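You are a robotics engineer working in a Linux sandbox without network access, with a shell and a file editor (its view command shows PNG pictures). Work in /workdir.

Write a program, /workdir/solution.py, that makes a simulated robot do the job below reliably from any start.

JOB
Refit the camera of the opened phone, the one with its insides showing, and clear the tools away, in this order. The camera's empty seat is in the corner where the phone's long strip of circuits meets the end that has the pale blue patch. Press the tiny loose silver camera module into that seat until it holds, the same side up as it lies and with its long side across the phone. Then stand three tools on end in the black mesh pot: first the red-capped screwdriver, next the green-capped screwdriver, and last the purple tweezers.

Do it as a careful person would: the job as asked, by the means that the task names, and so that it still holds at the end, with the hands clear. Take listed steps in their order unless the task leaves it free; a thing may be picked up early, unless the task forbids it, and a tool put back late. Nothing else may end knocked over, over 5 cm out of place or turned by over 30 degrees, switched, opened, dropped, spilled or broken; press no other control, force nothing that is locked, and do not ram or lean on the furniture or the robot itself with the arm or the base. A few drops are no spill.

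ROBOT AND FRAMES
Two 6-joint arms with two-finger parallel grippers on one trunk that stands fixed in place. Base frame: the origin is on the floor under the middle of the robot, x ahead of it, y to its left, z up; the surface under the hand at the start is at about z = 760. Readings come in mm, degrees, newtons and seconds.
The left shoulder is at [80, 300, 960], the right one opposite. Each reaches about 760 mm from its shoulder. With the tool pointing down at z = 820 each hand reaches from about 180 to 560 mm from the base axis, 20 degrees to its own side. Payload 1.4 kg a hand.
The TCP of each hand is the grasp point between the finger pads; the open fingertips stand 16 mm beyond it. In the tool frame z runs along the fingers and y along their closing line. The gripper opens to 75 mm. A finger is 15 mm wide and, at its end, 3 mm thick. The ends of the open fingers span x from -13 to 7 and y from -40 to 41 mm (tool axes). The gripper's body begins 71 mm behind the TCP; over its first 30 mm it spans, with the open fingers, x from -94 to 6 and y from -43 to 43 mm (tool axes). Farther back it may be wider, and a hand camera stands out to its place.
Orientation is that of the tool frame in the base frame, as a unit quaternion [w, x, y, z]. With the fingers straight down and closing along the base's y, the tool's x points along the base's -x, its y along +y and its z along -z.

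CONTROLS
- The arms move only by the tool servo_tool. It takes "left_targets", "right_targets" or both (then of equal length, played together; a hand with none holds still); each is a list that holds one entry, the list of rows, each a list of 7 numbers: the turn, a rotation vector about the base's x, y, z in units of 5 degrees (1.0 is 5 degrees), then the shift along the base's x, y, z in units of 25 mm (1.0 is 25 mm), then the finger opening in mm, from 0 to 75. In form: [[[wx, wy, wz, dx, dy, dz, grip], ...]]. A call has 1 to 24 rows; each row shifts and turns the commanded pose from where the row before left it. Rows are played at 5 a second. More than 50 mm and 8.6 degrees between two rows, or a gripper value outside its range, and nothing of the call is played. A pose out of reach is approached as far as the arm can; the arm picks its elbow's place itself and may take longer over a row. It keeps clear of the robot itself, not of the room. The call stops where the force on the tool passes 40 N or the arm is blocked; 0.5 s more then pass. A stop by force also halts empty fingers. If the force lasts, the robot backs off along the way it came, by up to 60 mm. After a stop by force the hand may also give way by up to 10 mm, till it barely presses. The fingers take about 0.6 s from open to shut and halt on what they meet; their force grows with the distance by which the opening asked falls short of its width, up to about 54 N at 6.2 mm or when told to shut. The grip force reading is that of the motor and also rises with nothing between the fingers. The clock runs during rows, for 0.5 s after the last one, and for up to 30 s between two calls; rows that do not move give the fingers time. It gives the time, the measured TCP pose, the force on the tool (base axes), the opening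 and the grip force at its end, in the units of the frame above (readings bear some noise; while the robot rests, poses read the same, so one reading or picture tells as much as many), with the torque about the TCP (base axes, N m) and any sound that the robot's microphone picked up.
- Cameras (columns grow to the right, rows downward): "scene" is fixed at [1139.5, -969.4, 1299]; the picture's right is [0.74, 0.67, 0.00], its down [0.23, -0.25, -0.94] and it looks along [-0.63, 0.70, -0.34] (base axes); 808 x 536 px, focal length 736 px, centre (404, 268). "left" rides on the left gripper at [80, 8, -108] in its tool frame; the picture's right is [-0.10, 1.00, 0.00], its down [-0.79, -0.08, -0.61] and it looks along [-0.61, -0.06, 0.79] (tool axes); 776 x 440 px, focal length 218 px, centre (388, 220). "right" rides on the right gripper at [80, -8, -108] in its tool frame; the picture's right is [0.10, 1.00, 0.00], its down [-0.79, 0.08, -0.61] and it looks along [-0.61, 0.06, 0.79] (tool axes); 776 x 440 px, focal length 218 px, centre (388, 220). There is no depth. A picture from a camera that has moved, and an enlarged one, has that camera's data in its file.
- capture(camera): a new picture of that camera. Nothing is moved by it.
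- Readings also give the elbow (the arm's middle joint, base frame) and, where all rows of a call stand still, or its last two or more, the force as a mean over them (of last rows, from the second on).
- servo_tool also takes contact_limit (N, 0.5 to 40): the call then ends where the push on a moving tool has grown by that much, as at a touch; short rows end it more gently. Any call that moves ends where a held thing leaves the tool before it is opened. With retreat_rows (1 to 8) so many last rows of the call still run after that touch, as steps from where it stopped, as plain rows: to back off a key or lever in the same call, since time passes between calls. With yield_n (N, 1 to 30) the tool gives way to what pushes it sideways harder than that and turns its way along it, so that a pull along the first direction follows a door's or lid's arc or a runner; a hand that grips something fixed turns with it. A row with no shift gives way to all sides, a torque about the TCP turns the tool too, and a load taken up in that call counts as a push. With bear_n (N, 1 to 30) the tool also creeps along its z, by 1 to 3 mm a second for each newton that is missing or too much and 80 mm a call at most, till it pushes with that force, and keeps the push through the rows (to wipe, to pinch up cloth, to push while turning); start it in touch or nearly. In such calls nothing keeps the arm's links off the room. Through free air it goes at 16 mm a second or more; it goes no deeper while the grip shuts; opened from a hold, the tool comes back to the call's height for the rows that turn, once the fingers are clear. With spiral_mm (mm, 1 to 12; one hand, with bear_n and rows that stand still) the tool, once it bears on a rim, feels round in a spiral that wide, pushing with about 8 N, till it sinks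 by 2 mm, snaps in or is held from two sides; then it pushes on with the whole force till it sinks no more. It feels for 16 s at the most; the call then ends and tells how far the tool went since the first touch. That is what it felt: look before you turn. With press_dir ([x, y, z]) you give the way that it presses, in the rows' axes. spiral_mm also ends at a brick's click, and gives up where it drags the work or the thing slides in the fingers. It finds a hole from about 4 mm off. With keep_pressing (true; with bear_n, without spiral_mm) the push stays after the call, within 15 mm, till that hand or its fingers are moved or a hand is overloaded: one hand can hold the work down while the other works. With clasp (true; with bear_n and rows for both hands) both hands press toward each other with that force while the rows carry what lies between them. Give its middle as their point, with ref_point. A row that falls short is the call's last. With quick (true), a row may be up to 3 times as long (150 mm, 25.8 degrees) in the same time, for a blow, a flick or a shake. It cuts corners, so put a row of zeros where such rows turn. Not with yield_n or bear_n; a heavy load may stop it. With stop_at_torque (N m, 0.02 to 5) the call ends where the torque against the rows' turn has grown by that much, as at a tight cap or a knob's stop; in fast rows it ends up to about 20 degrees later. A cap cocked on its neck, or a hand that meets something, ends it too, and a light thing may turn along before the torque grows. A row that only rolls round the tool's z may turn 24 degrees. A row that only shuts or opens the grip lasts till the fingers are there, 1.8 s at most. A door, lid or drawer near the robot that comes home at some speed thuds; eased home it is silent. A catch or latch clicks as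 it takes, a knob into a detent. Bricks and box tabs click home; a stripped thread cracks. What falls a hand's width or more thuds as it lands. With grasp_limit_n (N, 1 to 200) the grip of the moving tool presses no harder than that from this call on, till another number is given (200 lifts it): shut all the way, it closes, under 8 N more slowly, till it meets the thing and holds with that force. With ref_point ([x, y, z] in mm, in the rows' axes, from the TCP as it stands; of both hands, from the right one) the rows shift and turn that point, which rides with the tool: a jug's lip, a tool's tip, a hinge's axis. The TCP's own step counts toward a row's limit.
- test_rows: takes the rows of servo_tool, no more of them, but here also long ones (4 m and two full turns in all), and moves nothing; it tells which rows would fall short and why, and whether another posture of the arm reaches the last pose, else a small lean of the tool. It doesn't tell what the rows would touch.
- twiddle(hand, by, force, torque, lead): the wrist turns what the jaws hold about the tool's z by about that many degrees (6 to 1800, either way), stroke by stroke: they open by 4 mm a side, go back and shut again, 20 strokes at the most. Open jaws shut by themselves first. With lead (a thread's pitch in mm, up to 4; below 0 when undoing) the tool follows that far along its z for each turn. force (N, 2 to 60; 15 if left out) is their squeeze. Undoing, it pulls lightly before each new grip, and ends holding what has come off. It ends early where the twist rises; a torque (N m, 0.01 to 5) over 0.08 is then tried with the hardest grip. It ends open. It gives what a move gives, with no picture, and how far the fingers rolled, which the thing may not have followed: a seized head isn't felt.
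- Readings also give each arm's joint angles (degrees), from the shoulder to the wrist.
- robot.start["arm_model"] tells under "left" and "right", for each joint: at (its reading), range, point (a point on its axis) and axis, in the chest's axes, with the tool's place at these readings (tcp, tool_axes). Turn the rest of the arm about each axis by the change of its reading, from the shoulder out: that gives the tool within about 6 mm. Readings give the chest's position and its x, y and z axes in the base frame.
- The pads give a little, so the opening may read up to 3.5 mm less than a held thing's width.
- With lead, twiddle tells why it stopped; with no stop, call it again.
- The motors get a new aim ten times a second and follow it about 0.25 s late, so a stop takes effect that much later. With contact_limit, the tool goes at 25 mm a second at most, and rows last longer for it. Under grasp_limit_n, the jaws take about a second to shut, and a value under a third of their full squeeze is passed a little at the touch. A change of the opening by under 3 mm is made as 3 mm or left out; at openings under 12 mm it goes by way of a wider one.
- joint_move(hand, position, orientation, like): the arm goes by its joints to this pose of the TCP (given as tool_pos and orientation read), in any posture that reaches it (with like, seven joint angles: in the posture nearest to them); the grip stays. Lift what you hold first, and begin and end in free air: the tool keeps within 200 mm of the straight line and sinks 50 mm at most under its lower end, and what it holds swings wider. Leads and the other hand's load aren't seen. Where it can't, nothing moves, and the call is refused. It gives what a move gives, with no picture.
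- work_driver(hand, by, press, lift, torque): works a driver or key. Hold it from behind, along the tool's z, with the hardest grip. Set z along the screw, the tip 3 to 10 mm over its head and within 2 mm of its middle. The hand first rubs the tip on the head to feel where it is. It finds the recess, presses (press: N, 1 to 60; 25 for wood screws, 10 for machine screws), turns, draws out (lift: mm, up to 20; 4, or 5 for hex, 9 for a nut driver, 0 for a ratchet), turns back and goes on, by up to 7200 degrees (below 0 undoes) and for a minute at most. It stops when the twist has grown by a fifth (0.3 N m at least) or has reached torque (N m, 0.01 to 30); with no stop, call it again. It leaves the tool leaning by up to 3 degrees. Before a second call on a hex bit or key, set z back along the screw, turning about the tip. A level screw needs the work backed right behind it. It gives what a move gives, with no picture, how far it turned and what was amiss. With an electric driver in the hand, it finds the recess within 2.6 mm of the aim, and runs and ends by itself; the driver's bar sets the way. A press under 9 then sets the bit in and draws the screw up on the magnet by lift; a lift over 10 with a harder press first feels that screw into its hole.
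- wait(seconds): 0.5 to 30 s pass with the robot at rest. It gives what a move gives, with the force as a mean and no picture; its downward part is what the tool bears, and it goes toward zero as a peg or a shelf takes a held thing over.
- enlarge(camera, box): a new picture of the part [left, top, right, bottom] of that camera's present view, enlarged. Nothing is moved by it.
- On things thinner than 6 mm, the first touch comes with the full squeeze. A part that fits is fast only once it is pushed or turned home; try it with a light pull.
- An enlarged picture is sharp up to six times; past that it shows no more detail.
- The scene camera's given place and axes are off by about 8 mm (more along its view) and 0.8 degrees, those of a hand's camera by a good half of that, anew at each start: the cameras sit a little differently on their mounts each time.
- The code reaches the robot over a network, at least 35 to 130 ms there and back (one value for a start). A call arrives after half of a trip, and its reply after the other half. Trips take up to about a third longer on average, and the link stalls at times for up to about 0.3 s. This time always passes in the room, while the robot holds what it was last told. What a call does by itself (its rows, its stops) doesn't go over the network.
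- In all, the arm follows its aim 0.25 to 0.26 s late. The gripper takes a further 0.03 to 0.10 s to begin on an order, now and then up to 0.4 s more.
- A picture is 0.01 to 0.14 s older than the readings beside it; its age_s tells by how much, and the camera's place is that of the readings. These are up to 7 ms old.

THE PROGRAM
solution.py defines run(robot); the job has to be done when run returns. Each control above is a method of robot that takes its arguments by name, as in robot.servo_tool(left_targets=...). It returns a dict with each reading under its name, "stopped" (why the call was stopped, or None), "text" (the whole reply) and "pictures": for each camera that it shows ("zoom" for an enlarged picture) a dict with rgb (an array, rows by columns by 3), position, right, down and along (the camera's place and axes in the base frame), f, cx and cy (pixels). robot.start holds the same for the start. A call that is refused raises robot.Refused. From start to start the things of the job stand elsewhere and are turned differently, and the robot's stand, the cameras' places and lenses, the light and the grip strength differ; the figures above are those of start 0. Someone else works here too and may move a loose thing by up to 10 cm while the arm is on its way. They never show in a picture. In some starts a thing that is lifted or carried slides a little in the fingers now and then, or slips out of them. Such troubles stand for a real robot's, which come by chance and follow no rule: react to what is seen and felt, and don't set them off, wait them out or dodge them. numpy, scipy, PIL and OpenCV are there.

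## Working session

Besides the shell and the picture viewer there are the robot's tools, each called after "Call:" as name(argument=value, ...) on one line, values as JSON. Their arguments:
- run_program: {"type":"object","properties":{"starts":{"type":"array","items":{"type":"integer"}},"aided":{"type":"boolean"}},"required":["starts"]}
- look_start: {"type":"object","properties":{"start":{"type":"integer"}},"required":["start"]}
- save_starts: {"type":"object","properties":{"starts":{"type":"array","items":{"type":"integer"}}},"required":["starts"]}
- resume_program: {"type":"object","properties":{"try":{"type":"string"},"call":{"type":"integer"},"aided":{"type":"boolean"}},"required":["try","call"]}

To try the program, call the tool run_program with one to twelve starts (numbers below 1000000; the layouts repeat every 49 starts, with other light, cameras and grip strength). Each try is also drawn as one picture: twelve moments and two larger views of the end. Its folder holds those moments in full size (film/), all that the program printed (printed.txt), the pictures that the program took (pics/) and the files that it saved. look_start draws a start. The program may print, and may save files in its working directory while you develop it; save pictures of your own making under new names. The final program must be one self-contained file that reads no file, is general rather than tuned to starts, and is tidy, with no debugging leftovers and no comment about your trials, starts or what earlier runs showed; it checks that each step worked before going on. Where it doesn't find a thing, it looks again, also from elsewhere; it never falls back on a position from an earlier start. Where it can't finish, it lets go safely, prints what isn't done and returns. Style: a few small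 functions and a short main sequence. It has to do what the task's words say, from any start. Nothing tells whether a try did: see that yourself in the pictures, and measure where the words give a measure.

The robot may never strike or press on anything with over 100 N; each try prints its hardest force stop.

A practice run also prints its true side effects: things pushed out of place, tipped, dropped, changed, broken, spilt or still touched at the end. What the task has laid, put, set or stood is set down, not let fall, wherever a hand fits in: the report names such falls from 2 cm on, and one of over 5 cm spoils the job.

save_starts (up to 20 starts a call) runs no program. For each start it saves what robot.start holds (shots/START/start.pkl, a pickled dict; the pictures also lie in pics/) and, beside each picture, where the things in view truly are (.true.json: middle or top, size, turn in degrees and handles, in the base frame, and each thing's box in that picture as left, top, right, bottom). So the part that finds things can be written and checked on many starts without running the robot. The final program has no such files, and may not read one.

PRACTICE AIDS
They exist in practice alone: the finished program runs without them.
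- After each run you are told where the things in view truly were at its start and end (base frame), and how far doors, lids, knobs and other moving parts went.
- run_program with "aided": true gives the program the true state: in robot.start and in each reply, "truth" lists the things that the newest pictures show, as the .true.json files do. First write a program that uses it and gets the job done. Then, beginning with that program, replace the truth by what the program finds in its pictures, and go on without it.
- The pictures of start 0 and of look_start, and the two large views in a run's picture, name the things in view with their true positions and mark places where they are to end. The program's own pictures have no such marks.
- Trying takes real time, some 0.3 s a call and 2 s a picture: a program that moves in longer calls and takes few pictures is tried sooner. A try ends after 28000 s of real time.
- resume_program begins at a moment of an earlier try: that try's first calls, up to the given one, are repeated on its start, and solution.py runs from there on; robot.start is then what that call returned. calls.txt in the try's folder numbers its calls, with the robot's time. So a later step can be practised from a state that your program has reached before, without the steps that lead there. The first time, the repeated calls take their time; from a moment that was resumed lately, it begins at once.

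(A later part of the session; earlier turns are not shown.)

View /workdir/tmp/a.png

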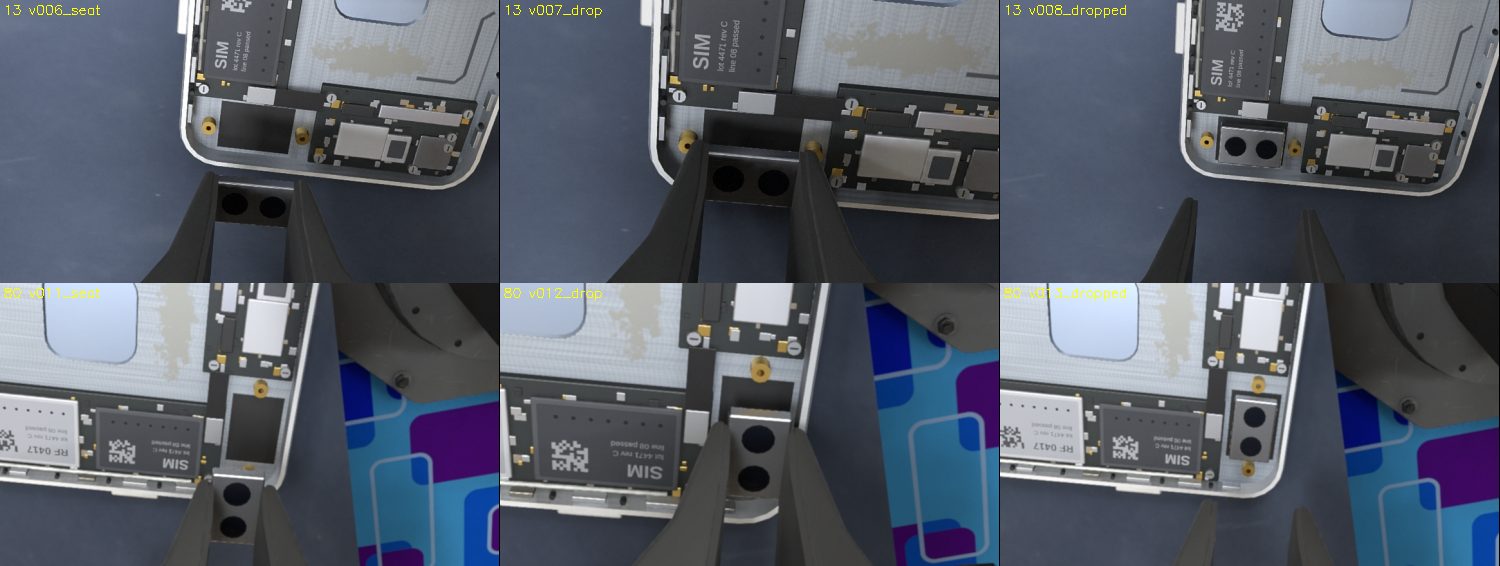

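```bash
cd /workdir; ls; wc -l src/*.py; cat build.sh
```

```text
ba.py
build.sh
devlib.py
fit.py
kin.py
lg.sh
lib.py
mk.sh
pics
runs
sheet.py
shots
show.py
solution.py
src
start0
t_cal.py
t_cal2.py
t_clut.py
t_crop.py
t_depth.py
t_find.py
t_find2.py
t_mos.py
t_phone.py
t_plan.py
t_pot.py
t_scene.py
t_seatlog.py
t_shape.py
t_sur.py
t_tilt.py
t_vox.py
t_vox2.py
t_vox3.py
tmp
tools_truth.py
  109 src/a_geometry.py
  174 src/b_arm.py
   83 src/c_calibrate.py
  115 src/d_find.py
   25 src/dev.py
  186 src/e_bench.py
  230 src/f_job.py
  922 total
#!/bin/bash
# dev build: library parts + dev helpers + stdin
cd /workdir; cat src/[a-y]_*.py src/dev.py > lib.py; cat lib.py - > solution.py
```

```bash
cd /workdir; cat src/a_geometry.py src/b_arm.py src/c_calibrate.py
```

```text
"""Refit the phone's camera module, then stand three tools in the mesh pot (right arm only).

Poses are 4 x 4 matrices in the base frame (mm); angles are in degrees.
"""
from collections import namedtuple
from functools import cache, lru_cache
from itertools import product

import cv2
import numpy as np
from scipy.optimize import least_squares, minimize
from scipy.spatial import ConvexHull
from scipy.spatial.transform import Rotation

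TABLE = 760.0
MIDDLE = np.array([480.0, -250.0, TABLE])
UP = np.array([0.0, 0.0, 1.0])

# The arm: base of the first joint, link lengths, wrist centre to TCP, joint ranges.
ARM_BASE = np.array([60.0, -300.0, 960.0])
SHOULDER, UPPER_ARM, FOREARM, WRIST, ELBOW_ZERO = 20.0, 264.0, 252.3, 74.0, 13.75
WRIST_TO_TCP = np.array([44.0, 0.0, 166.4])
JOINT_RANGE = np.array([[-148, -88, 20, -88, 2, -118], [173, 118, 175, 88, 178, 118]])


class Failed(Exception):
    """A step did not work."""


class Stopped(Failed):
    """The robot ended a move early."""


# ---------------------------------------------------------------- geometry

def turn(axes, angles):
    return Rotation.from_euler(axes, angles, degrees=True).as_matrix()


def pose(position, rotation=np.eye(3)):
    matrix = np.eye(4)
    matrix[:3, :3], matrix[:3, 3] = rotation, position
    return matrix


def apply(matrix, points):
    return np.asarray(points, float) @ matrix[:3, :3].T + matrix[:3, 3]


def shifted(matrix, by):
    return pose(by) @ matrix


def pointing(yaw=0.0, pitch=0.0, lean=0.0):
    """Fingers down, then pitched forward (away from the camera), leant sideways and turned by yaw."""
    return turn("ZXY", [yaw, lean, 180 - pitch])


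def yaw_of(matrix):
    return np.degrees(np.arctan2(matrix[1, 0], matrix[0, 0]))


def bearing_of(place):
    """The direction in which the arm reaches out to the place."""
    return np.degrees(np.arctan2(place[1, 3] - ARM_BASE[1], place[0, 3] - ARM_BASE[0]))


def joints_of(tool):
    """Joint angles for a pose of the TCP; nan where the arm is too short."""
    x, _, z = tool[:3, :3].T
    wrist = apply(tool, -WRIST_TO_TCP) - ARM_BASE
    swing = np.arctan2(wrist[1], wrist[0])
    out, side = np.array([np.cos(swing), np.sin(swing), 0]), np.array([-np.sin(swing), np.cos(swing), 0])
    pitch = np.arctan2(z @ out, -z[2])
    reach = wrist @ out - SHOULDER - WRIST * np.sin(pitch)
    height = wrist[2] + WRIST * np.cos(pitch)
    cos_bend = (reach ** 2 + height ** 2 - UPPER_ARM ** 2 - FOREARM ** 2) / (2 * UPPER_ARM * FOREARM)
    bend = np.arccos(cos_bend) if abs(cos_bend) <= 1 else np.nan
    lift = np.pi / 2 - np.arctan2(height, reach) - np.arctan2(FOREARM * np.sin(bend), UPPER_ARM + FOREARM * np.cos(bend))
    elbow = bend + np.radians(ELBOW_ZERO)
    back = -out * np.cos(pitch) - UP * np.sin(pitch)
    roll = np.arctan2(np.cross(back, x) @ z, back @ x)
    return np.degrees([swing, lift, elbow, np.pi - lift - elbow - pitch, np.arccos(z @ side), roll])


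def pose_of(joints):
    swing, lift, elbow, flex, side, roll = joints
    pitch = 180 - lift - elbow - flex
    wrist = (turn("y", lift) @ UP * UPPER_ARM + turn("y", lift + elbow - ELBOW_ZERO) @ UP * FOREARM
             - turn("y", -pitch) @ UP * WRIST + [SHOULDER, 0, 0])
    rotation = turn("ZY", [swing, 180 - pitch]) @ turn("XZ", [side - 90, roll])
    return pose(ARM_BASE + turn("z", swing) @ wrist + rotation @ WRIST_TO_TCP, rotation)


def reachable(tool, margin=2.0):
    joints = joints_of(tool)
    return bool(np.all(joints > JOINT_RANGE[0] + margin) and np.all(joints < JOINT_RANGE[1] - margin))


def way(start, goal, step=25.0):
    """Poses up to the goal: the TCP on a straight line, the wrist turning by the way its joints allow."""
    first, last, shift = joints_of(start), joints_of(goal), goal[:3, 3] - start[:3, 3]
    count = int(max(np.linalg.norm(shift) / step, np.abs(last - first).sum() / 7)) + 1
    shares = np.arange(1, count + 1) / count
    by_joints = [pose_of(first + share * (last - first)) for share in shares]
    straight = [pose(start[:3, 3] + share * shift, on_way[:3, :3]) for share, on_way in zip(shares, by_joints)]
    return straight if all(reachable(on_way, 0.5) for on_way in straight) else by_joints


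# ---------------------------------------------------------------- the arm and its camera

CAMERA_MOUNT = pose([79.8, -7.7, -107.8], turn("ZYX", [84.4, 0.0, -37.7]))
JOINT_PLAY = np.array([0.16, 0.03, 0.01, 0.01, 0.05, 0.035])
# Spread of the errors that calibrate() finds: five joint zeros, camera shift, camera turn, wrist sag.
ERROR_SPREAD = np.array([1.0, 1.0, 2.0, 2.0, 2.5, 3.5, 3.5, 3.5, 0.4, 0.4, 0.4, 0.1])


@cache
def hand_parts(opening):
    """Corners of the hand's convex parts in the tool frame: fingers, finger roots, body, motor, camera."""
    def prism(outline, side):
        return [(x, side * (opening / 2 + y), z) for x, z, thick in outline for y in (0, thick)]

    def box(xs, ys, zs):
        return [(x, y, z) for x in xs for y in ys for z in zs]

    blade = [(6, 16, 3), (-8, 16, 3), (-13, 4, 6), (-52, -40, 18), (-52, -66, 26), (8, -66, 26), (7, 0, 8)]
    root = [(-52, -40, 18), (-92, -52, 26), (-92, -66, 26), (-52, -66, 26)]
    camera = [turn("y", angle) @ [21, y, 0] + [80, -8, -112] for angle in range(0, 360, 45) for y in (-16, 16)]
    return [np.array(part, float) for part in (
        prism(blade, 1), prism(blade, -1), prism(root, 1), prism(root, -1), box((-94, 6), (-45, 45), (-90, -66)),
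        box((-90, -12), (-32, 32), (-200, -90)), camera)]


class View:
    """A picture of the hand's camera, with the joint angles at which it was taken."""

    def __init__(self, arm, picture):
        self.arm, self.rgb, self.joints, self.opening = arm, picture["rgb"], arm.joints + arm.play, arm.opening
        self.lens = np.array([[picture["f"], 0, picture["cx"] - 0.5], [0, picture["f"], picture["cy"] - 0.5], [0, 0, 1]])

    def camera(self):
        return self.arm.tool_at(self.joints) @ self.arm.mount()

    def pixels(self, points):
        seen = apply(np.linalg.inv(self.camera()), points) @ self.lens.T
        return seen[..., :2] / np.maximum(seen[..., 2:], 1e-3)

    @lru_cache(32)
    def clear_of_hand(self, margin):
        mask = np.full(self.rgb.shape[:2], 255, np.uint8)
        for part in hand_parts(self.opening)[:-1]:
            corners = self.pixels(apply(self.arm.tool_at(self.joints), np.maximum(part, -140)))
            cv2.fillConvexPoly(mask, cv2.convexHull(corners.clip(-1e4, 1e4).astype(np.int32)), 0)
        return cv2.erode(mask, np.ones((3, 3)), iterations=max(1, round(margin * self.lens[0, 0] / 130)))

    def sample(self, grid, margin=2.0):
        """The colours seen at a grid of points; nan where the hand hides them or they are out of view."""
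        where = self.pixels(grid).astype(np.float32)
        colours = cv2.remap(self.rgb, where, None, cv2.INTER_LINEAR).astype(np.float32)
        colours[cv2.remap(self.clear_of_hand(margin), where, None, cv2.INTER_NEAREST) == 0] = np.nan
        return colours


class Arm:
    """The right arm, moved and read in true poses rather than in the motors' readings."""

    def __init__(self, robot):
        self.robot, self.errors, self.stand = robot, np.zeros(len(ERROR_SPREAD)), np.eye(4)
        self.joints, self.play, self.grip, self.heard = None, np.zeros(6), 75.0, ""
        self.note(robot.start)

    def note(self, reply):
        w, x, y, z = reply["right_orientation"]
        self.reading = pose(reply["right_tool_pos"], Rotation.from_quat([x, y, z, w]).as_matrix())
        joints = joints_of(self.reading)
        if self.joints is not None:
            self.play = np.clip(self.play - (joints - self.joints), -JOINT_PLAY, JOINT_PLAY)
        self.joints, self.opening = joints, reply["right_gripper_width"]
        self.clock, self.reply = reply["clock"], reply  #D
        self.heard += " ".join(line for line in reply["text"].splitlines() if line.startswith("heard"))

    def joint_errors(self, joints):
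        """What the joints' zeros and the arm's weight add to the angles that the motors read."""
        _, lift, elbow, flex, side, _ = np.radians(joints)
        pitch = np.pi - lift - elbow - flex
        hand = np.sin(pitch) * (1.0 + 0.55 * np.sin(side))
        forearm = hand + 5.8 * np.sin(lift + elbow - np.radians(ELBOW_ZERO))
        sag = np.array([0, 0.04 * (forearm + 9.2 * np.sin(lift)), 0.02 * forearm,
                        0.33 * hand + 0.1 * np.tanh(30 * hand), 0.6 * np.cos(pitch) * np.cos(side), 0])
        return np.r_[0, self.errors[:5]] + sag * (1 + self.errors[11])

    def tool_at(self, joints):
        return self.stand @ pose_of(joints + self.joint_errors(joints))

    def tool(self):
        return self.tool_at(self.joints + self.play)

    def mount(self):
        return CAMERA_MOUNT @ pose(self.errors[5:8], turn("xyz", self.errors[8:11]))

    def reading_for(self, tool):
        joints = joints_of(np.linalg.inv(self.stand) @ tool)
        return pose_of(joints - self.joint_errors(joints)) if np.isfinite(joints).all() else tool

    def reaches(self, tool, margin=3.0):
        return reachable(self.reading_for(tool), margin)

    def holding(self):
        return self.grip == 0 and self.opening > 1.5

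    def play_rows(self, steps, **options):
        """Play steps of (turn in degrees, shift in mm)."""
        rows = [[*(step[:3] / 5), *(step[3:] / 25), self.grip] for step in np.array(steps, float)]
        for first in range(0, len(rows), 24):
            reply = self.robot.servo_tool(right_targets=[np.array(rows[first:first + 24]).tolist()], **options)
            self.note(reply)
            if reply["stopped"]:
                raise Stopped(reply["stopped"])

    def follow(self, readings, **options):
        self.play_rows([np.r_[Rotation.from_matrix(b[:3, :3] @ a[:3, :3].T).as_rotvec(degrees=True), b[:3, 3] - a[:3, 3]]
                        for a, b in zip([self.reading] + readings, readings)], **options)

    def move(self, tool, step=25.0, **options):
        goal = self.reading_for(tool)
        if not reachable(goal, 0.5):
            raise Failed("a pose is out of reach")
        self.follow(way(self.reading, goal, step), **options)

    def settle(self, tool, within, tries=12, **options):
        """Come to rest at a pose despite the joints' friction; the last bit is left to the three big joints."""
        for attempt in range(tries):
            now = self.tool()
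            miss = tool[:3, 3] - now[:3, 3]
            askew = Rotation.from_matrix(tool[:3, :3] @ now[:3, :3].T).magnitude() > np.radians(1.5 + within / 4)
            log("   settle", within, attempt, miss, askew) if within < 2 else 0  #D
            if not askew and np.linalg.norm(miss * [1, 1, 0.4]) < within * (1 + attempt / 12):
                return
            if askew or np.linalg.norm(miss) > 6:
                self.move(tool, 25.0 if within > 5 else 12.0, **options)
            else:
                rates = [(pose_of(self.joints + 0.1 * unit) - self.reading)[:3, 3] / 0.1 for unit in np.eye(6)[:3]]
                self.follow([pose_of(self.joints + np.r_[np.linalg.solve(np.transpose(rates), miss), 0, 0, 0])])

    def bear(self, force, rows=6, **options):
        """Creep down until the fingertips push with this force."""
        self.play_rows(np.zeros((rows, 6)), bear_n=force, press_dir=[0, 0, -1], **options)
        log("   bear", force, "tip", apply(self.tool(), [0, 0, 16]), "w", self.opening, self.reply["right_wrist_force"], odd(self.reply))  #D

        if opening != self.grip:
            self.grip = float(opening)
            self.play_rows(np.zeros((3, 6)))

    def look(self, at=None, zoom=1.0):
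        """A picture from the hand's camera once the arm rests, enlarged about the point `at` if that is given."""
        for _ in range(6):
            before = self.joints
            self.note(self.robot.wait(seconds=0.5))
            log("   still moving", self.joints - before) if np.abs(self.joints - before).max() >= 0.2 else 0  #D
            if np.abs(self.joints - before).max() < 0.2:
                break
        if at is None:
            return View(self, self.robot.capture(camera="right")["pictures"]["right"])
        whole = View(self, self.robot.start["pictures"]["right"])
        size = np.array(whole.rgb.shape[1::-1])
        corner = np.clip(whole.pixels(at) - size / zoom / 2, 0, size - size / zoom - 0.01)
        reply = self.robot.enlarge(camera="right", box=[*corner.tolist(), *(corner + size / zoom).tolist()])
        return View(self, reply["pictures"]["zoom"])


def level_grid(centre, half, step, yaw=0.0):
    """Points of a level rectangle about centre; rows run along its x, columns along its y."""
    xs, ys = (step * np.arange(-round(h / step), round(h / step) + 1) for h in np.broadcast_to(half, 2))
    return apply(pose(centre, turn("z", yaw)), np.stack(np.meshgrid(xs, ys, [0.0], indexing="ij"), -1)[:, :, 0])


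@cache
def bench_grid(height, step=1.0):
    return level_grid(MIDDLE + height * UP, [280, 300], step)


# ---------------------------------------------------------------- calibration

# x, y, z, yaw, pitch, lean: views of the whole bench from well above the pot, with every joint turned both ways.
SURVEY = [(340, -330, 900, 0, -10, -15), (330, -170, 900, 0, 0, 15), (390, -120, 900, 80, 0, 0),
          (470, -150, 930, 20, 15, -20), (570, -150, 950, 15, 30, 0), (540, -230, 930, -60, 10, 20),
          (420, -230, 900, -80, 0, 0), (420, -260, 900, 0, 35, 0), (570, -330, 950, -10, 25, 15),
          (480, -390, 910, -60, 10, 0), (490, -300, 900, 70, 10, -10), (450, -250, 890, 0, 0, 0)]


def features(view):
    """SIFT features of the view seen from above: places on the bench, descriptors and rays in the camera."""
    grid = bench_grid(4.0)
    image = view.sample(grid, margin=12).mean(2)
    usable = cv2.erode(np.isfinite(image).astype(np.uint8), np.ones((9, 9)))
    sift = cv2.SIFT_create(1200, contrastThreshold=0.02, enable_precise_upscale=True)
    keys, descriptors = sift.detectAndCompute(np.nan_to_num(image).astype(np.uint8), usable)
    places = grid[0, 0] + np.array([(key.pt[1], key.pt[0], 0) for key in keys]).reshape(-1, 3)
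    return places[:, :2], descriptors, apply(np.linalg.inv(view.camera()), places)


def matched_rays(views):
    """Pairs of views that show the same spot, and the two rays to it."""
    found, pairs, rays = [features(view) for view in views], [], []
    for i, j in zip(*np.triu_indices(len(views), 1)):
        if min(len(found[i][0]), len(found[j][0])) < 15:
            continue
        nearest = cv2.BFMatcher().knnMatch(found[i][1], found[j][1], k=2)
        good = np.array([(a.queryIdx, a.trainIdx) for a, b in nearest if a.distance < 0.75 * b.distance])
        if len(good) < 12:
            continue
        good = good[cv2.findHomography(found[i][0][good[:, 0]], found[j][0][good[:, 1]], cv2.RANSAC, 2.5)[1][:, 0] > 0]
        if len(good) >= 12:
            pairs += [(i, j)] * len(good)
            rays += [(found[i][2][a], found[j][2][b]) for a, b in good]
    if len(pairs) < 200:
        raise Failed("the camera shows too little of the bench")
    return np.array(pairs), np.array(rays) / np.linalg.norm(rays, axis=2, keepdims=True)


def cross_rays(views, pairs, rays):
    """Where the paired rays come closest, and by how many pixels they miss each other."""
    cameras = np.array([view.camera() for view in views])[pairs]
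    a, b = np.einsum("nkij,nkj->kni", cameras[..., :3, :3], rays)
    base, normal = cameras[:, 1, :3, 3] - cameras[:, 0, :3, 3], np.cross(a, b)
    along = (np.cross(base, b) * normal).sum(1) / (normal ** 2).sum(1)
    miss = (normal * base).sum(1) / np.linalg.norm(np.c_[np.cross(a, base), np.cross(b, base)], axis=1)
    return cameras[:, 0, :3, 3] + a * along[:, None], miss * views[0].lens[0, 0]


def levelling(spots):
    """The small tilt and lift of the arm's stand that put the spots, mostly on flat things, onto the bench."""
    def stand(x):
        return pose(ARM_BASE + x[2] * UP, turn("xy", x[:2])) @ pose(-ARM_BASE)

    x = np.zeros(3)
    for loss in ("soft_l1", "cauchy"):
        x = least_squares(lambda x: apply(stand(x), spots)[:, 2] - TABLE - 2.7, x, loss=loss, f_scale=2.0).x
    return stand(x)


def calibrate(arm, views):
    """Find the errors of the joints and the camera's mount that make all views agree."""
    pairs, rays = matched_rays(views)

    def residuals(errors):
        arm.errors = errors
        return np.r_[cross_rays(views, pairs, rays)[1], errors / ERROR_SPREAD]

    for tolerance in (4.0, 0.3):
        arm.errors = least_squares(residuals, arm.errors.copy(), loss="cauchy", f_scale=tolerance).x
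    spots, miss = cross_rays(views, pairs, rays)
    arm.stand = levelling(spots[np.abs(miss) < 0.5]) @ arm.stand


def survey(arm):
    arm.set_grip(0)
    views = []
    for x, y, z, *angles in SURVEY:
        arm.move(pose([x, y, z], pointing(*angles)))
        views.append(arm.look())
    return views
```

```bash
cd /workdir; cat src/d_find.py src/e_bench.py
```

```text
# ---------------------------------------------------------------- finding things

MAT, STEEL, BOARD, FLOOR, PURPLE = (75, 85, 105), (185, 187, 190), (52, 52, 50), (140, 146, 152), (185, 110, 220)


def tint(*weights):
    """A cue that mixes red, green and blue on a scale where the light's strength and colour only add a constant."""
    return lambda image, step: cv2.GaussianBlur(np.float32(np.log(image + 12.0) @ weights), (3, 3), 0.7)


lightness, redness, greenness, warmth = tint(0.33, 0.33, 0.33), tint(1, -1, 0), tint(-0.5, 1, -0.5), tint(0.5, 0.5, -1)


def outlines(image, step):
    """A cue for edges and thin lines, be they light or dark."""
    return cv2.GaussianBlur(np.sqrt(np.hypot(*np.gradient(lightness(image, step)))), None, 1.5 / step)


class Thing:
    """A thing as seen from above: the height of its face, the box that is compared, its cues and painted patches.

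    A patch is (x from, x to, y from, y to, corner radius, colour); a tool's working end points along its +x.
    """

    def __init__(self, name, height, half, cues, patches, yaws=360, least=0.6):
        self.name, self.height, self.half, self.cues, self.patches = name, height, half, cues, patches
        self.yaws, self.least = yaws, least

    def drawn(self, step):
        spots = level_grid([0, 0, 0], self.half, step)[..., :2]
        image = np.zeros(spots.shape[:2] + (3,)) + MAT
        for x0, x1, y0, y1, radius, colour in self.patches:
            beyond = np.abs(spots - [(x0 + x1) / 2, (y0 + y1) / 2]) - [(x1 - x0) / 2 - radius, (y1 - y0) / 2 - radius]
            distance = np.linalg.norm(np.maximum(beyond, 0), axis=2) + np.minimum(beyond.max(2), 0) - radius
            image += np.clip(0.5 - distance / (1.5 * step), 0, 1)[..., None] * (colour - image)
        return image


def screwdriver(name, cap, cue):
    return Thing(name, 7, (68, 12), (lightness, cue), [
        (37, 63, -1.2, 1.2, 0, (110, 110, 110)), (10, 38, -3.8, 3.8, 0, STEEL), (-54, 22, -4.7, 4.7, 0, STEEL),
        (-63, -52, -9.7, 9.7, 4, cap)])


PHONE = Thing("phone", 3, (82, 42), (lightness, outlines), [
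    (-77.5, 77.5, -37, 37, 9, STEEL), (-75.5, 75.5, -35, 35, 7, FLOOR), (-60.5, 48, 13.5, 34, 0, BOARD),
    (48.5, 74.5, -33, 34, 3, BOARD), (-75.5, -53.5, -32, 6, 1, BOARD), (-73.6, -61.3, 10.2, 27.8, 0, BOARD),
    (-25.5, -2, 15, 33, 0, STEEL), (2.5, 14.5, 26, 33, 0, FLOOR), (-38.5, -18.5, -14, 7, 4, (155, 170, 195)),
    (-71.5, -62.5, -13, -1, 0, STEEL), (-60.5, -57, -29, -10, 0, FLOOR), (53.5, 67.5, 13, 25, 0, (165, 140, 105)),
    (50.5, 58.5, -7, 4, 0, FLOOR), (67.5, 74.5, -4, 6, 0, FLOOR)], least=0.5)
SEAT_IN_PHONE = pose([-67.5, 19, 0], turn("z", 90))
SEAT = Thing("seat", 1, (10.4, 7.2), (lightness,), [(-20, 20, -20, 20, 0, FLOOR), (-8.8, 8.8, -6.15, 6.15, 0, BOARD)], 180)
MODULE = Thing("camera module", 3, (12, 9), (lightness, warmth), [
    (-8, 8, -5, 5, 0.8, (140, 138, 135)), (-6.7, -1.3, -2.7, 2.7, 2.7, (30, 30, 32)), (1.3, 6.7, -2.7, 2.7, 2.7, (30, 30, 32))], 180)
LENSES = Thing("camera module", 3, (7.6, 4.4), (lightness,), MODULE.patches, 180, 0.78)
POT = Thing("pot", 6, (50, 50), (warmth,), [(-40, 40, -40, 40, 40, (45, 44, 41)), (-36, 36, -36, 36, 36, (60, 59, 55))], 1, 0.72)
RED = screwdriver("red-capped screwdriver", (175, 45, 55), redness)
GREEN = screwdriver("green-capped screwdriver", (110, 165, 70), greenness)
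TWEEZERS = Thing("purple tweezers", 5, (68, 12), (outlines, greenness), [
    (0, 42, -5.5, -3, 0, BOARD), (0, 42, 3, 5.5, 0, BOARD), (40, 60, -3, 3, 0, BOARD), (-64, -50, -3.3, 3.3, 3.3, PURPLE),
    (-57, -40, -5.3, 5.3, 5, PURPLE), (-47, 0, -7.3, 7.3, 7, PURPLE), (-10, 7, -6.2, 6.2, 2, PURPLE)])


def mosaic(views, grid):
    """The median of the colours that the views show at a grid of points."""
    samples = np.sort([view.sample(grid) for view in views], axis=0)
    count = np.isfinite(samples).sum(0, keepdims=True)
    return (np.take_along_axis(samples, (count - 1) // 2, 0) + np.take_along_axis(samples, count // 2, 0))[0] / 2


def likeness(image, template):
    seen = np.isfinite(image)
    return max(0.0, np.corrcoef(image[seen], template[seen])[0, 1]) if seen.mean() > 0.3 else 0.0


def search(views, thing, centre, reach):
    """The pose within reach of centre, at any yaw, at which the views look most like the thing."""
    step = np.sqrt(np.prod(thing.half)) / 13
    grid = level_grid(centre, reach + max(thing.half), step)
    seen, drawn = mosaic(views, grid), thing.drawn(step)
    seen = np.where(np.isfinite(seen), seen, np.nanmedian(seen, axis=(0, 1)))
    pairs = [(cue(seen, step), cue(drawn, step)) for cue in thing.cues]
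    middle, best = (len(seen) - 1) / 2, (-1.0, None)
    for yaw in np.arange(0, thing.yaws, 100 * step / max(thing.half)):
        spin = cv2.getRotationMatrix2D((middle, middle), -yaw, 1)
        scores = [cv2.matchTemplate(cv2.warpAffine(image, spin, image.shape, borderMode=cv2.BORDER_REPLICATE), template,
                                    cv2.TM_CCOEFF_NORMED).clip(0) for image, template in pairs]
        _, score, _, corner = cv2.minMaxLoc(np.prod(scores, axis=0))
        if score > best[0]:
            offset = step * (np.array(corner[::-1]) + (np.array(drawn.shape[:2]) - 1) / 2 - middle)
            best = score, pose(grid.mean((0, 1)), turn("z", yaw)) @ pose([*offset, 0])
    return best[1]


def refine(views, thing, guess):
    """The pose near guess that fits the views best, and how well it does (1 at most)."""
    step = max(thing.half) / 80
    templates, flat = [cue(thing.drawn(step), step) for cue in thing.cues], level_grid([0, 0, 0], thing.half, step)

    def moved(x):
        return guess @ pose([x[0], x[1], 0], turn("z", np.degrees(x[2] / max(thing.half))))

    def misfit(x):
        seen = mosaic(views, apply(moved(x), flat))
        return -np.prod([likeness(cue(seen, step), template) for cue, template in zip(thing.cues, templates)]) ** (1 / len(templates))

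    best = minimize(misfit, np.zeros(3), method="Nelder-Mead",
                    options=dict(initial_simplex=2 * step * np.r_[np.zeros((1, 3)), np.eye(3)], xatol=step / 10, fatol=1e-3))
    return moved(best.x), -best.fun


def locate(views, thing, centre=None, reach=250.0):
    return refine(views, thing, search(views, thing, MIDDLE + thing.height * UP if centre is None else centre, reach))


# ---------------------------------------------------------------- the bench and the room on it

POT_FLOOR, POT_RIM, WALL = 767.0, 858.0, 35.0
POT_WALL = np.array([[*turn("z", angle)[:2, 0] * 39, z]
                     for angle in range(0, 360, 8) for z in np.linspace(POT_FLOOR, POT_RIM, 12)])
OVERVIEW = [(350, -370, 935, -10, 0), (350, -160, 935, 20, 0), (430, -260, 935, 0, 10),
            (530, -370, 945, -10, 25), (530, -170, 945, 15, 25)]
# What the log of red, green and blue must exceed the mat's by, in each of two mixes, to count as a tool's colour.
COLOURS = {RED: [(1.7, -1.7, 0), (1.4, 0, -1.4)], GREEN: [(-9, 9, 0), (0, 2.5, -2.5)], TWEEZERS: [(3.5, -3.5, 0), (0, -4.5, 4.5)]}


@cache
def hand_faces(opening):
    return [ConvexHull(part).equations for part in hand_parts(opening)]


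def gap(tool, opening, points):
    """The least distance between the hand and the points."""
    near = apply(np.linalg.inv(tool), points)
    return min((near @ faces[:, :3].T + faces[:, 3]).max(1).min() for faces in hand_faces(opening))


def clutter_in(views):
    """A map of the bench in 2 mm cells: 0 where the mat is bare, else 1."""
    seen = mosaic(views, bench_grid(2.0, 2.0))
    light, red, warm = (cue - np.nanmedian(cue[40:-40, 50:-50]) for cue in (lightness(seen, 2), redness(seen, 2), warmth(seen, 2)))
    edges = cv2.morphologyEx(np.nan_to_num(light), cv2.MORPH_GRADIENT, np.ones((3, 3))) > 0.25
    return cv2.medianBlur(np.uint8(~((np.hypot(red, warm) < 0.11) & (light < 0.55)) | edges), 5)


def tools_in(views, pot):
    """The tools whose colour all views show at one spot about the pot's rim, each with that spot."""
    spots = np.vstack([level_grid([*pot[:2, 3], z], 54, 2.0) for z in range(848, 892, 4)])
    seen = np.log(np.array([view.sample(spots) for view in views]) + 12.0)
    seen -= np.nanmedian(np.log(mosaic(views, bench_grid(2.0, 8.0)) + 12.0), axis=(0, 1))
    shown, found = np.isfinite(seen[..., 0]).sum(0), {}
    for thing, mixes in COLOURS.items():
        coloured = ((seen @ np.transpose(mixes)).min(-1) > 1).sum(0)
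        there = spots[(coloured >= 2) & (coloured > 0.7 * shown)]
        log("   in pot", thing.name, len(there), there.mean(0) if len(there) else "")  #D
        if len(there) > 15:
            found[thing] = np.median(there, axis=0)
    return found


class Bench:
    """What the latest pictures tell of the bench, and ways of the hand over it."""

    def __init__(self, arm):
        self.arm, self.views, self.clutter, self.pot, self.standing = arm, [], None, None, {}
        self.level, self.hold, self.lost_at, self.chance = POT_RIM + 15, None, None, np.random.default_rng(0)

    def look_over(self):
        """Take new pictures of the whole bench, each time from slightly different places."""
        self.views = []
        for x, y, z, yaw, pitch in OVERVIEW:
            dx, dy, spin = self.chance.uniform(-20, 20, 3)
            self.travel(self.raised(pose([x + dx, y + dy, z], pointing(yaw + spin, pitch))))
            self.views.append(self.arm.look())
        dump(self.views, "over")  #D
        self.clutter, self.pot = clutter_in(self.views), self.find(POT)
        self.standing = tools_in(self.views, self.pot)

    def find(self, thing):
        place, score = locate(self.views, thing)
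        log("find", thing.name, fmt(place), score)  #D
        if score < thing.least:
            raise Failed(f"the {thing.name} is not to be seen")
        return place

    def check_pot(self):
        """Make sure that the pot, as far as the camera shows it, has not been moved."""
        view = self.arm.look()
        place, score = refine([view], POT, self.pot)
        log("check pot", place[:2, 3] - self.pot[:2, 3], score)  #D
        dump([view], "check")  #D
        if score and (score < 0.45 or np.linalg.norm(place[:2, 3] - self.pot[:2, 3]) > 8):
            raise Failed("the pot has been moved")

    def cluttered(self, points):
        """The share of the points that are not over bare mat."""
        cells = np.round((points[:, :2] - bench_grid(2.0, 2.0)[0, 0, :2]) / 2).astype(int)
        return self.clutter[tuple(cells.clip(0, np.array(self.clutter.shape) - 1).T)].mean()

    def room(self, tool, opening):
        """How far the hand stays from the pot, the wall and the low things on the bench; negative out of reach."""
        if not self.arm.reaches(tool, 8.0):
            return -99.0
        bulk = apply(tool, np.vstack(hand_parts(opening)[2:]))
        return min(gap(tool, opening, POT_WALL + [*self.pot[:2, 3], 0]), bulk[:, 2].min() - TABLE - 16, WALL - bulk[:, 1].max())

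    def raised(self, tool, level=None):
        """The pose lifted until the hand and its load are over that level, and drawn in as far as the arm needs."""
        points = np.vstack(hand_parts(0))
        if self.hold and self.arm.holding():
            points = np.vstack([points, apply(np.linalg.inv(self.hold.tool), [self.hold.thing.half[0], 0, 0])])
        tool = shifted(tool, UP * max(0.0, (level or self.level) - apply(tool, points)[:, 2].min()))
        drawn_in = (shifted(tool, turn("z", bearing_of(tool))[:, 0] * -by) for by in range(0, 120, 5))
        return next((drawn for drawn in drawn_in if self.arm.reaches(drawn)), tool)

    def travel(self, goal, low=False):
        """Up, across and down; with low, no higher than the pot makes it needful."""
        start, opening = self.arm.tool(), round(self.arm.opening)
        for level in [TABLE + 25, TABLE + 45, TABLE + 70] * low + [self.level]:
            up, over = self.raised(start, level), self.raised(goal, level)
            for corner in (over, pose(over[:3, 3], up[:3, :3]), pose(up[:3, 3], over[:3, :3])):
                if level == self.level or (self.arm.reaches(corner) and all(
                        self.room(on_way, opening) > 5 for on_way in way(up, corner) + way(corner, over))):
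                    log("travel", level, fmt(goal)) if low else 0  #D
                    for stop in (up, corner, over, goal):
                        self.arm.settle(stop, 7.0, 3)
                    return


# ---------------------------------------------------------------- planning

# A way to take a thing from above: the pose of the tool in the thing's frame, with the fingertips on the bench.
Grip = namedtuple("Grip", "thing tool pitch width opening")


def grips_of(thing):
    if thing is MODULE:
        holds = [(0, spin, 16 if spin % 180 else 10) for spin in (0, 90, 180, 270)]
    else:
        holds = [(along, spin, 15 if thing is TWEEZERS else 9.5) for along in (-30, -5, 22) for spin in (0, 180)]
    pitches = (-20, -10) * (thing is MODULE) + (0, 10, 20, 30, 36, 42)
    return [Grip(thing, pose([along, 0, -thing.height], pointing(spin, pitch)) @ pose([-min(6, pitch / 5), 0, -16]),
                 pitch, width, round(width + 12)) for (along, spin, width), pitch in product(holds, pitches)]


def hand_cost(bench, place, grip):
    """How awkward it is to hold the thing at that place; infinite where the hand can't be."""
    tool = place @ grip.tool
    room = bench.room(tool, grip.opening)
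    if room < 6:
        return np.inf
    to_tools = min([gap(tool, grip.opening, [top]) for top in bench.standing.values()], default=99.0)
    return max(0.0, 20 - room) + max(0.0, 20 - to_tools) + max(0.0, tool[1, 3] - 100 * tool[1, 0] + 20) / 10


def grip_cost(bench, place, grip):
    fingers = [(x, side * (grip.opening / 2 + y), 16) for x in range(-12, 8, 3) for y in (0, 3, 6) for side in (-1, 1)]
    return hand_cost(bench, place, grip) + abs(grip.pitch) / 4 + 40 * bench.cluttered(apply(place @ grip.tool, fingers))


def cheapest(bench, choices):
    """The choice of (cost, ...) that costs least, with a little chance in it so that a second try differs."""
    possible = [choice for choice in choices if np.isfinite(choice[0])]
    return min(possible, key=lambda choice: choice[0] + bench.chance.uniform(0, 2), default=None)


def plan_laying(bench, place, first, onward):
    """One of the first (cost, grip), and a bare spot near the place from which an onward grip can take the thing."""
    thing = onward[0].thing
    outline = level_grid([0, 0, 0], (thing.half[0] + 6, 18), 5.0).reshape(-1, 3)
    spots = [pose([x, y, TABLE + thing.height], turn("z", yaw) @ place[:3, :3])
             for x, y, yaw in product(range(280, 621, 15), range(-420, -79, 15), range(0, 360, 20))]
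    spots.sort(key=lambda spot: np.linalg.norm(spot[:3] - place[:3], axis=0) @ [20, 0, 0, 1])
    choices = []
    for spot in (spot for spot in spots if bench.cluttered(apply(spot, outline)) == 0):
        later = min(grip_cost(bench, spot, grip) for grip in onward) + np.linalg.norm(spot[:3, 3] - place[:3, 3]) / 20
        if np.isfinite(later):
            choice = cheapest(bench, [(cost + hand_cost(bench, spot, grip) + later, grip, spot) for cost, grip in first])
            choices += [choice] if choice else []
        if len(choices) == 60:
            break
    if not choices:
        raise Failed(f"the hand has no room to move the {thing.name}")
    return cheapest(bench, choices)[1:]


def plan(bench, thing, place, goals):
    """A grip and one of the goals (cost, pose), and True; or, where the hand has to change its grip on the way,
    a grip and a spot to lay the thing on, and False."""
    ends = [cheapest(bench, [(cost + hand_cost(bench, goal, grip), grip, goal) for cost, goal in goals])
            for grip in grips_of(thing) if abs(grip.pitch) <= 20]
    ends = sorted((end for end in ends if end), key=lambda end: end[0] + abs(end[1].pitch) / 4)
    if not ends:
        raise Failed(f"the hand can't bring the {thing.name} to its place")
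    first = [(cost, grip) for grip in grips_of(thing) if np.isfinite(cost := grip_cost(bench, place, grip))]
    direct = cheapest(bench, [(cost + grip_cost(bench, place, grip), grip, goal) for cost, grip, goal in ends])
    log("plan", thing.name, "ends", [(round(c), g.pitch) for c, g, _ in ends], "direct", direct and direct[0], "first", [round(c) for c, g in first])  #D
    if direct and place[2, 3] == TABLE + thing.height:
        return *direct[1:], True
    return *plan_laying(bench, place, first, [grip for _, grip, _ in ends[:4]]), False
```

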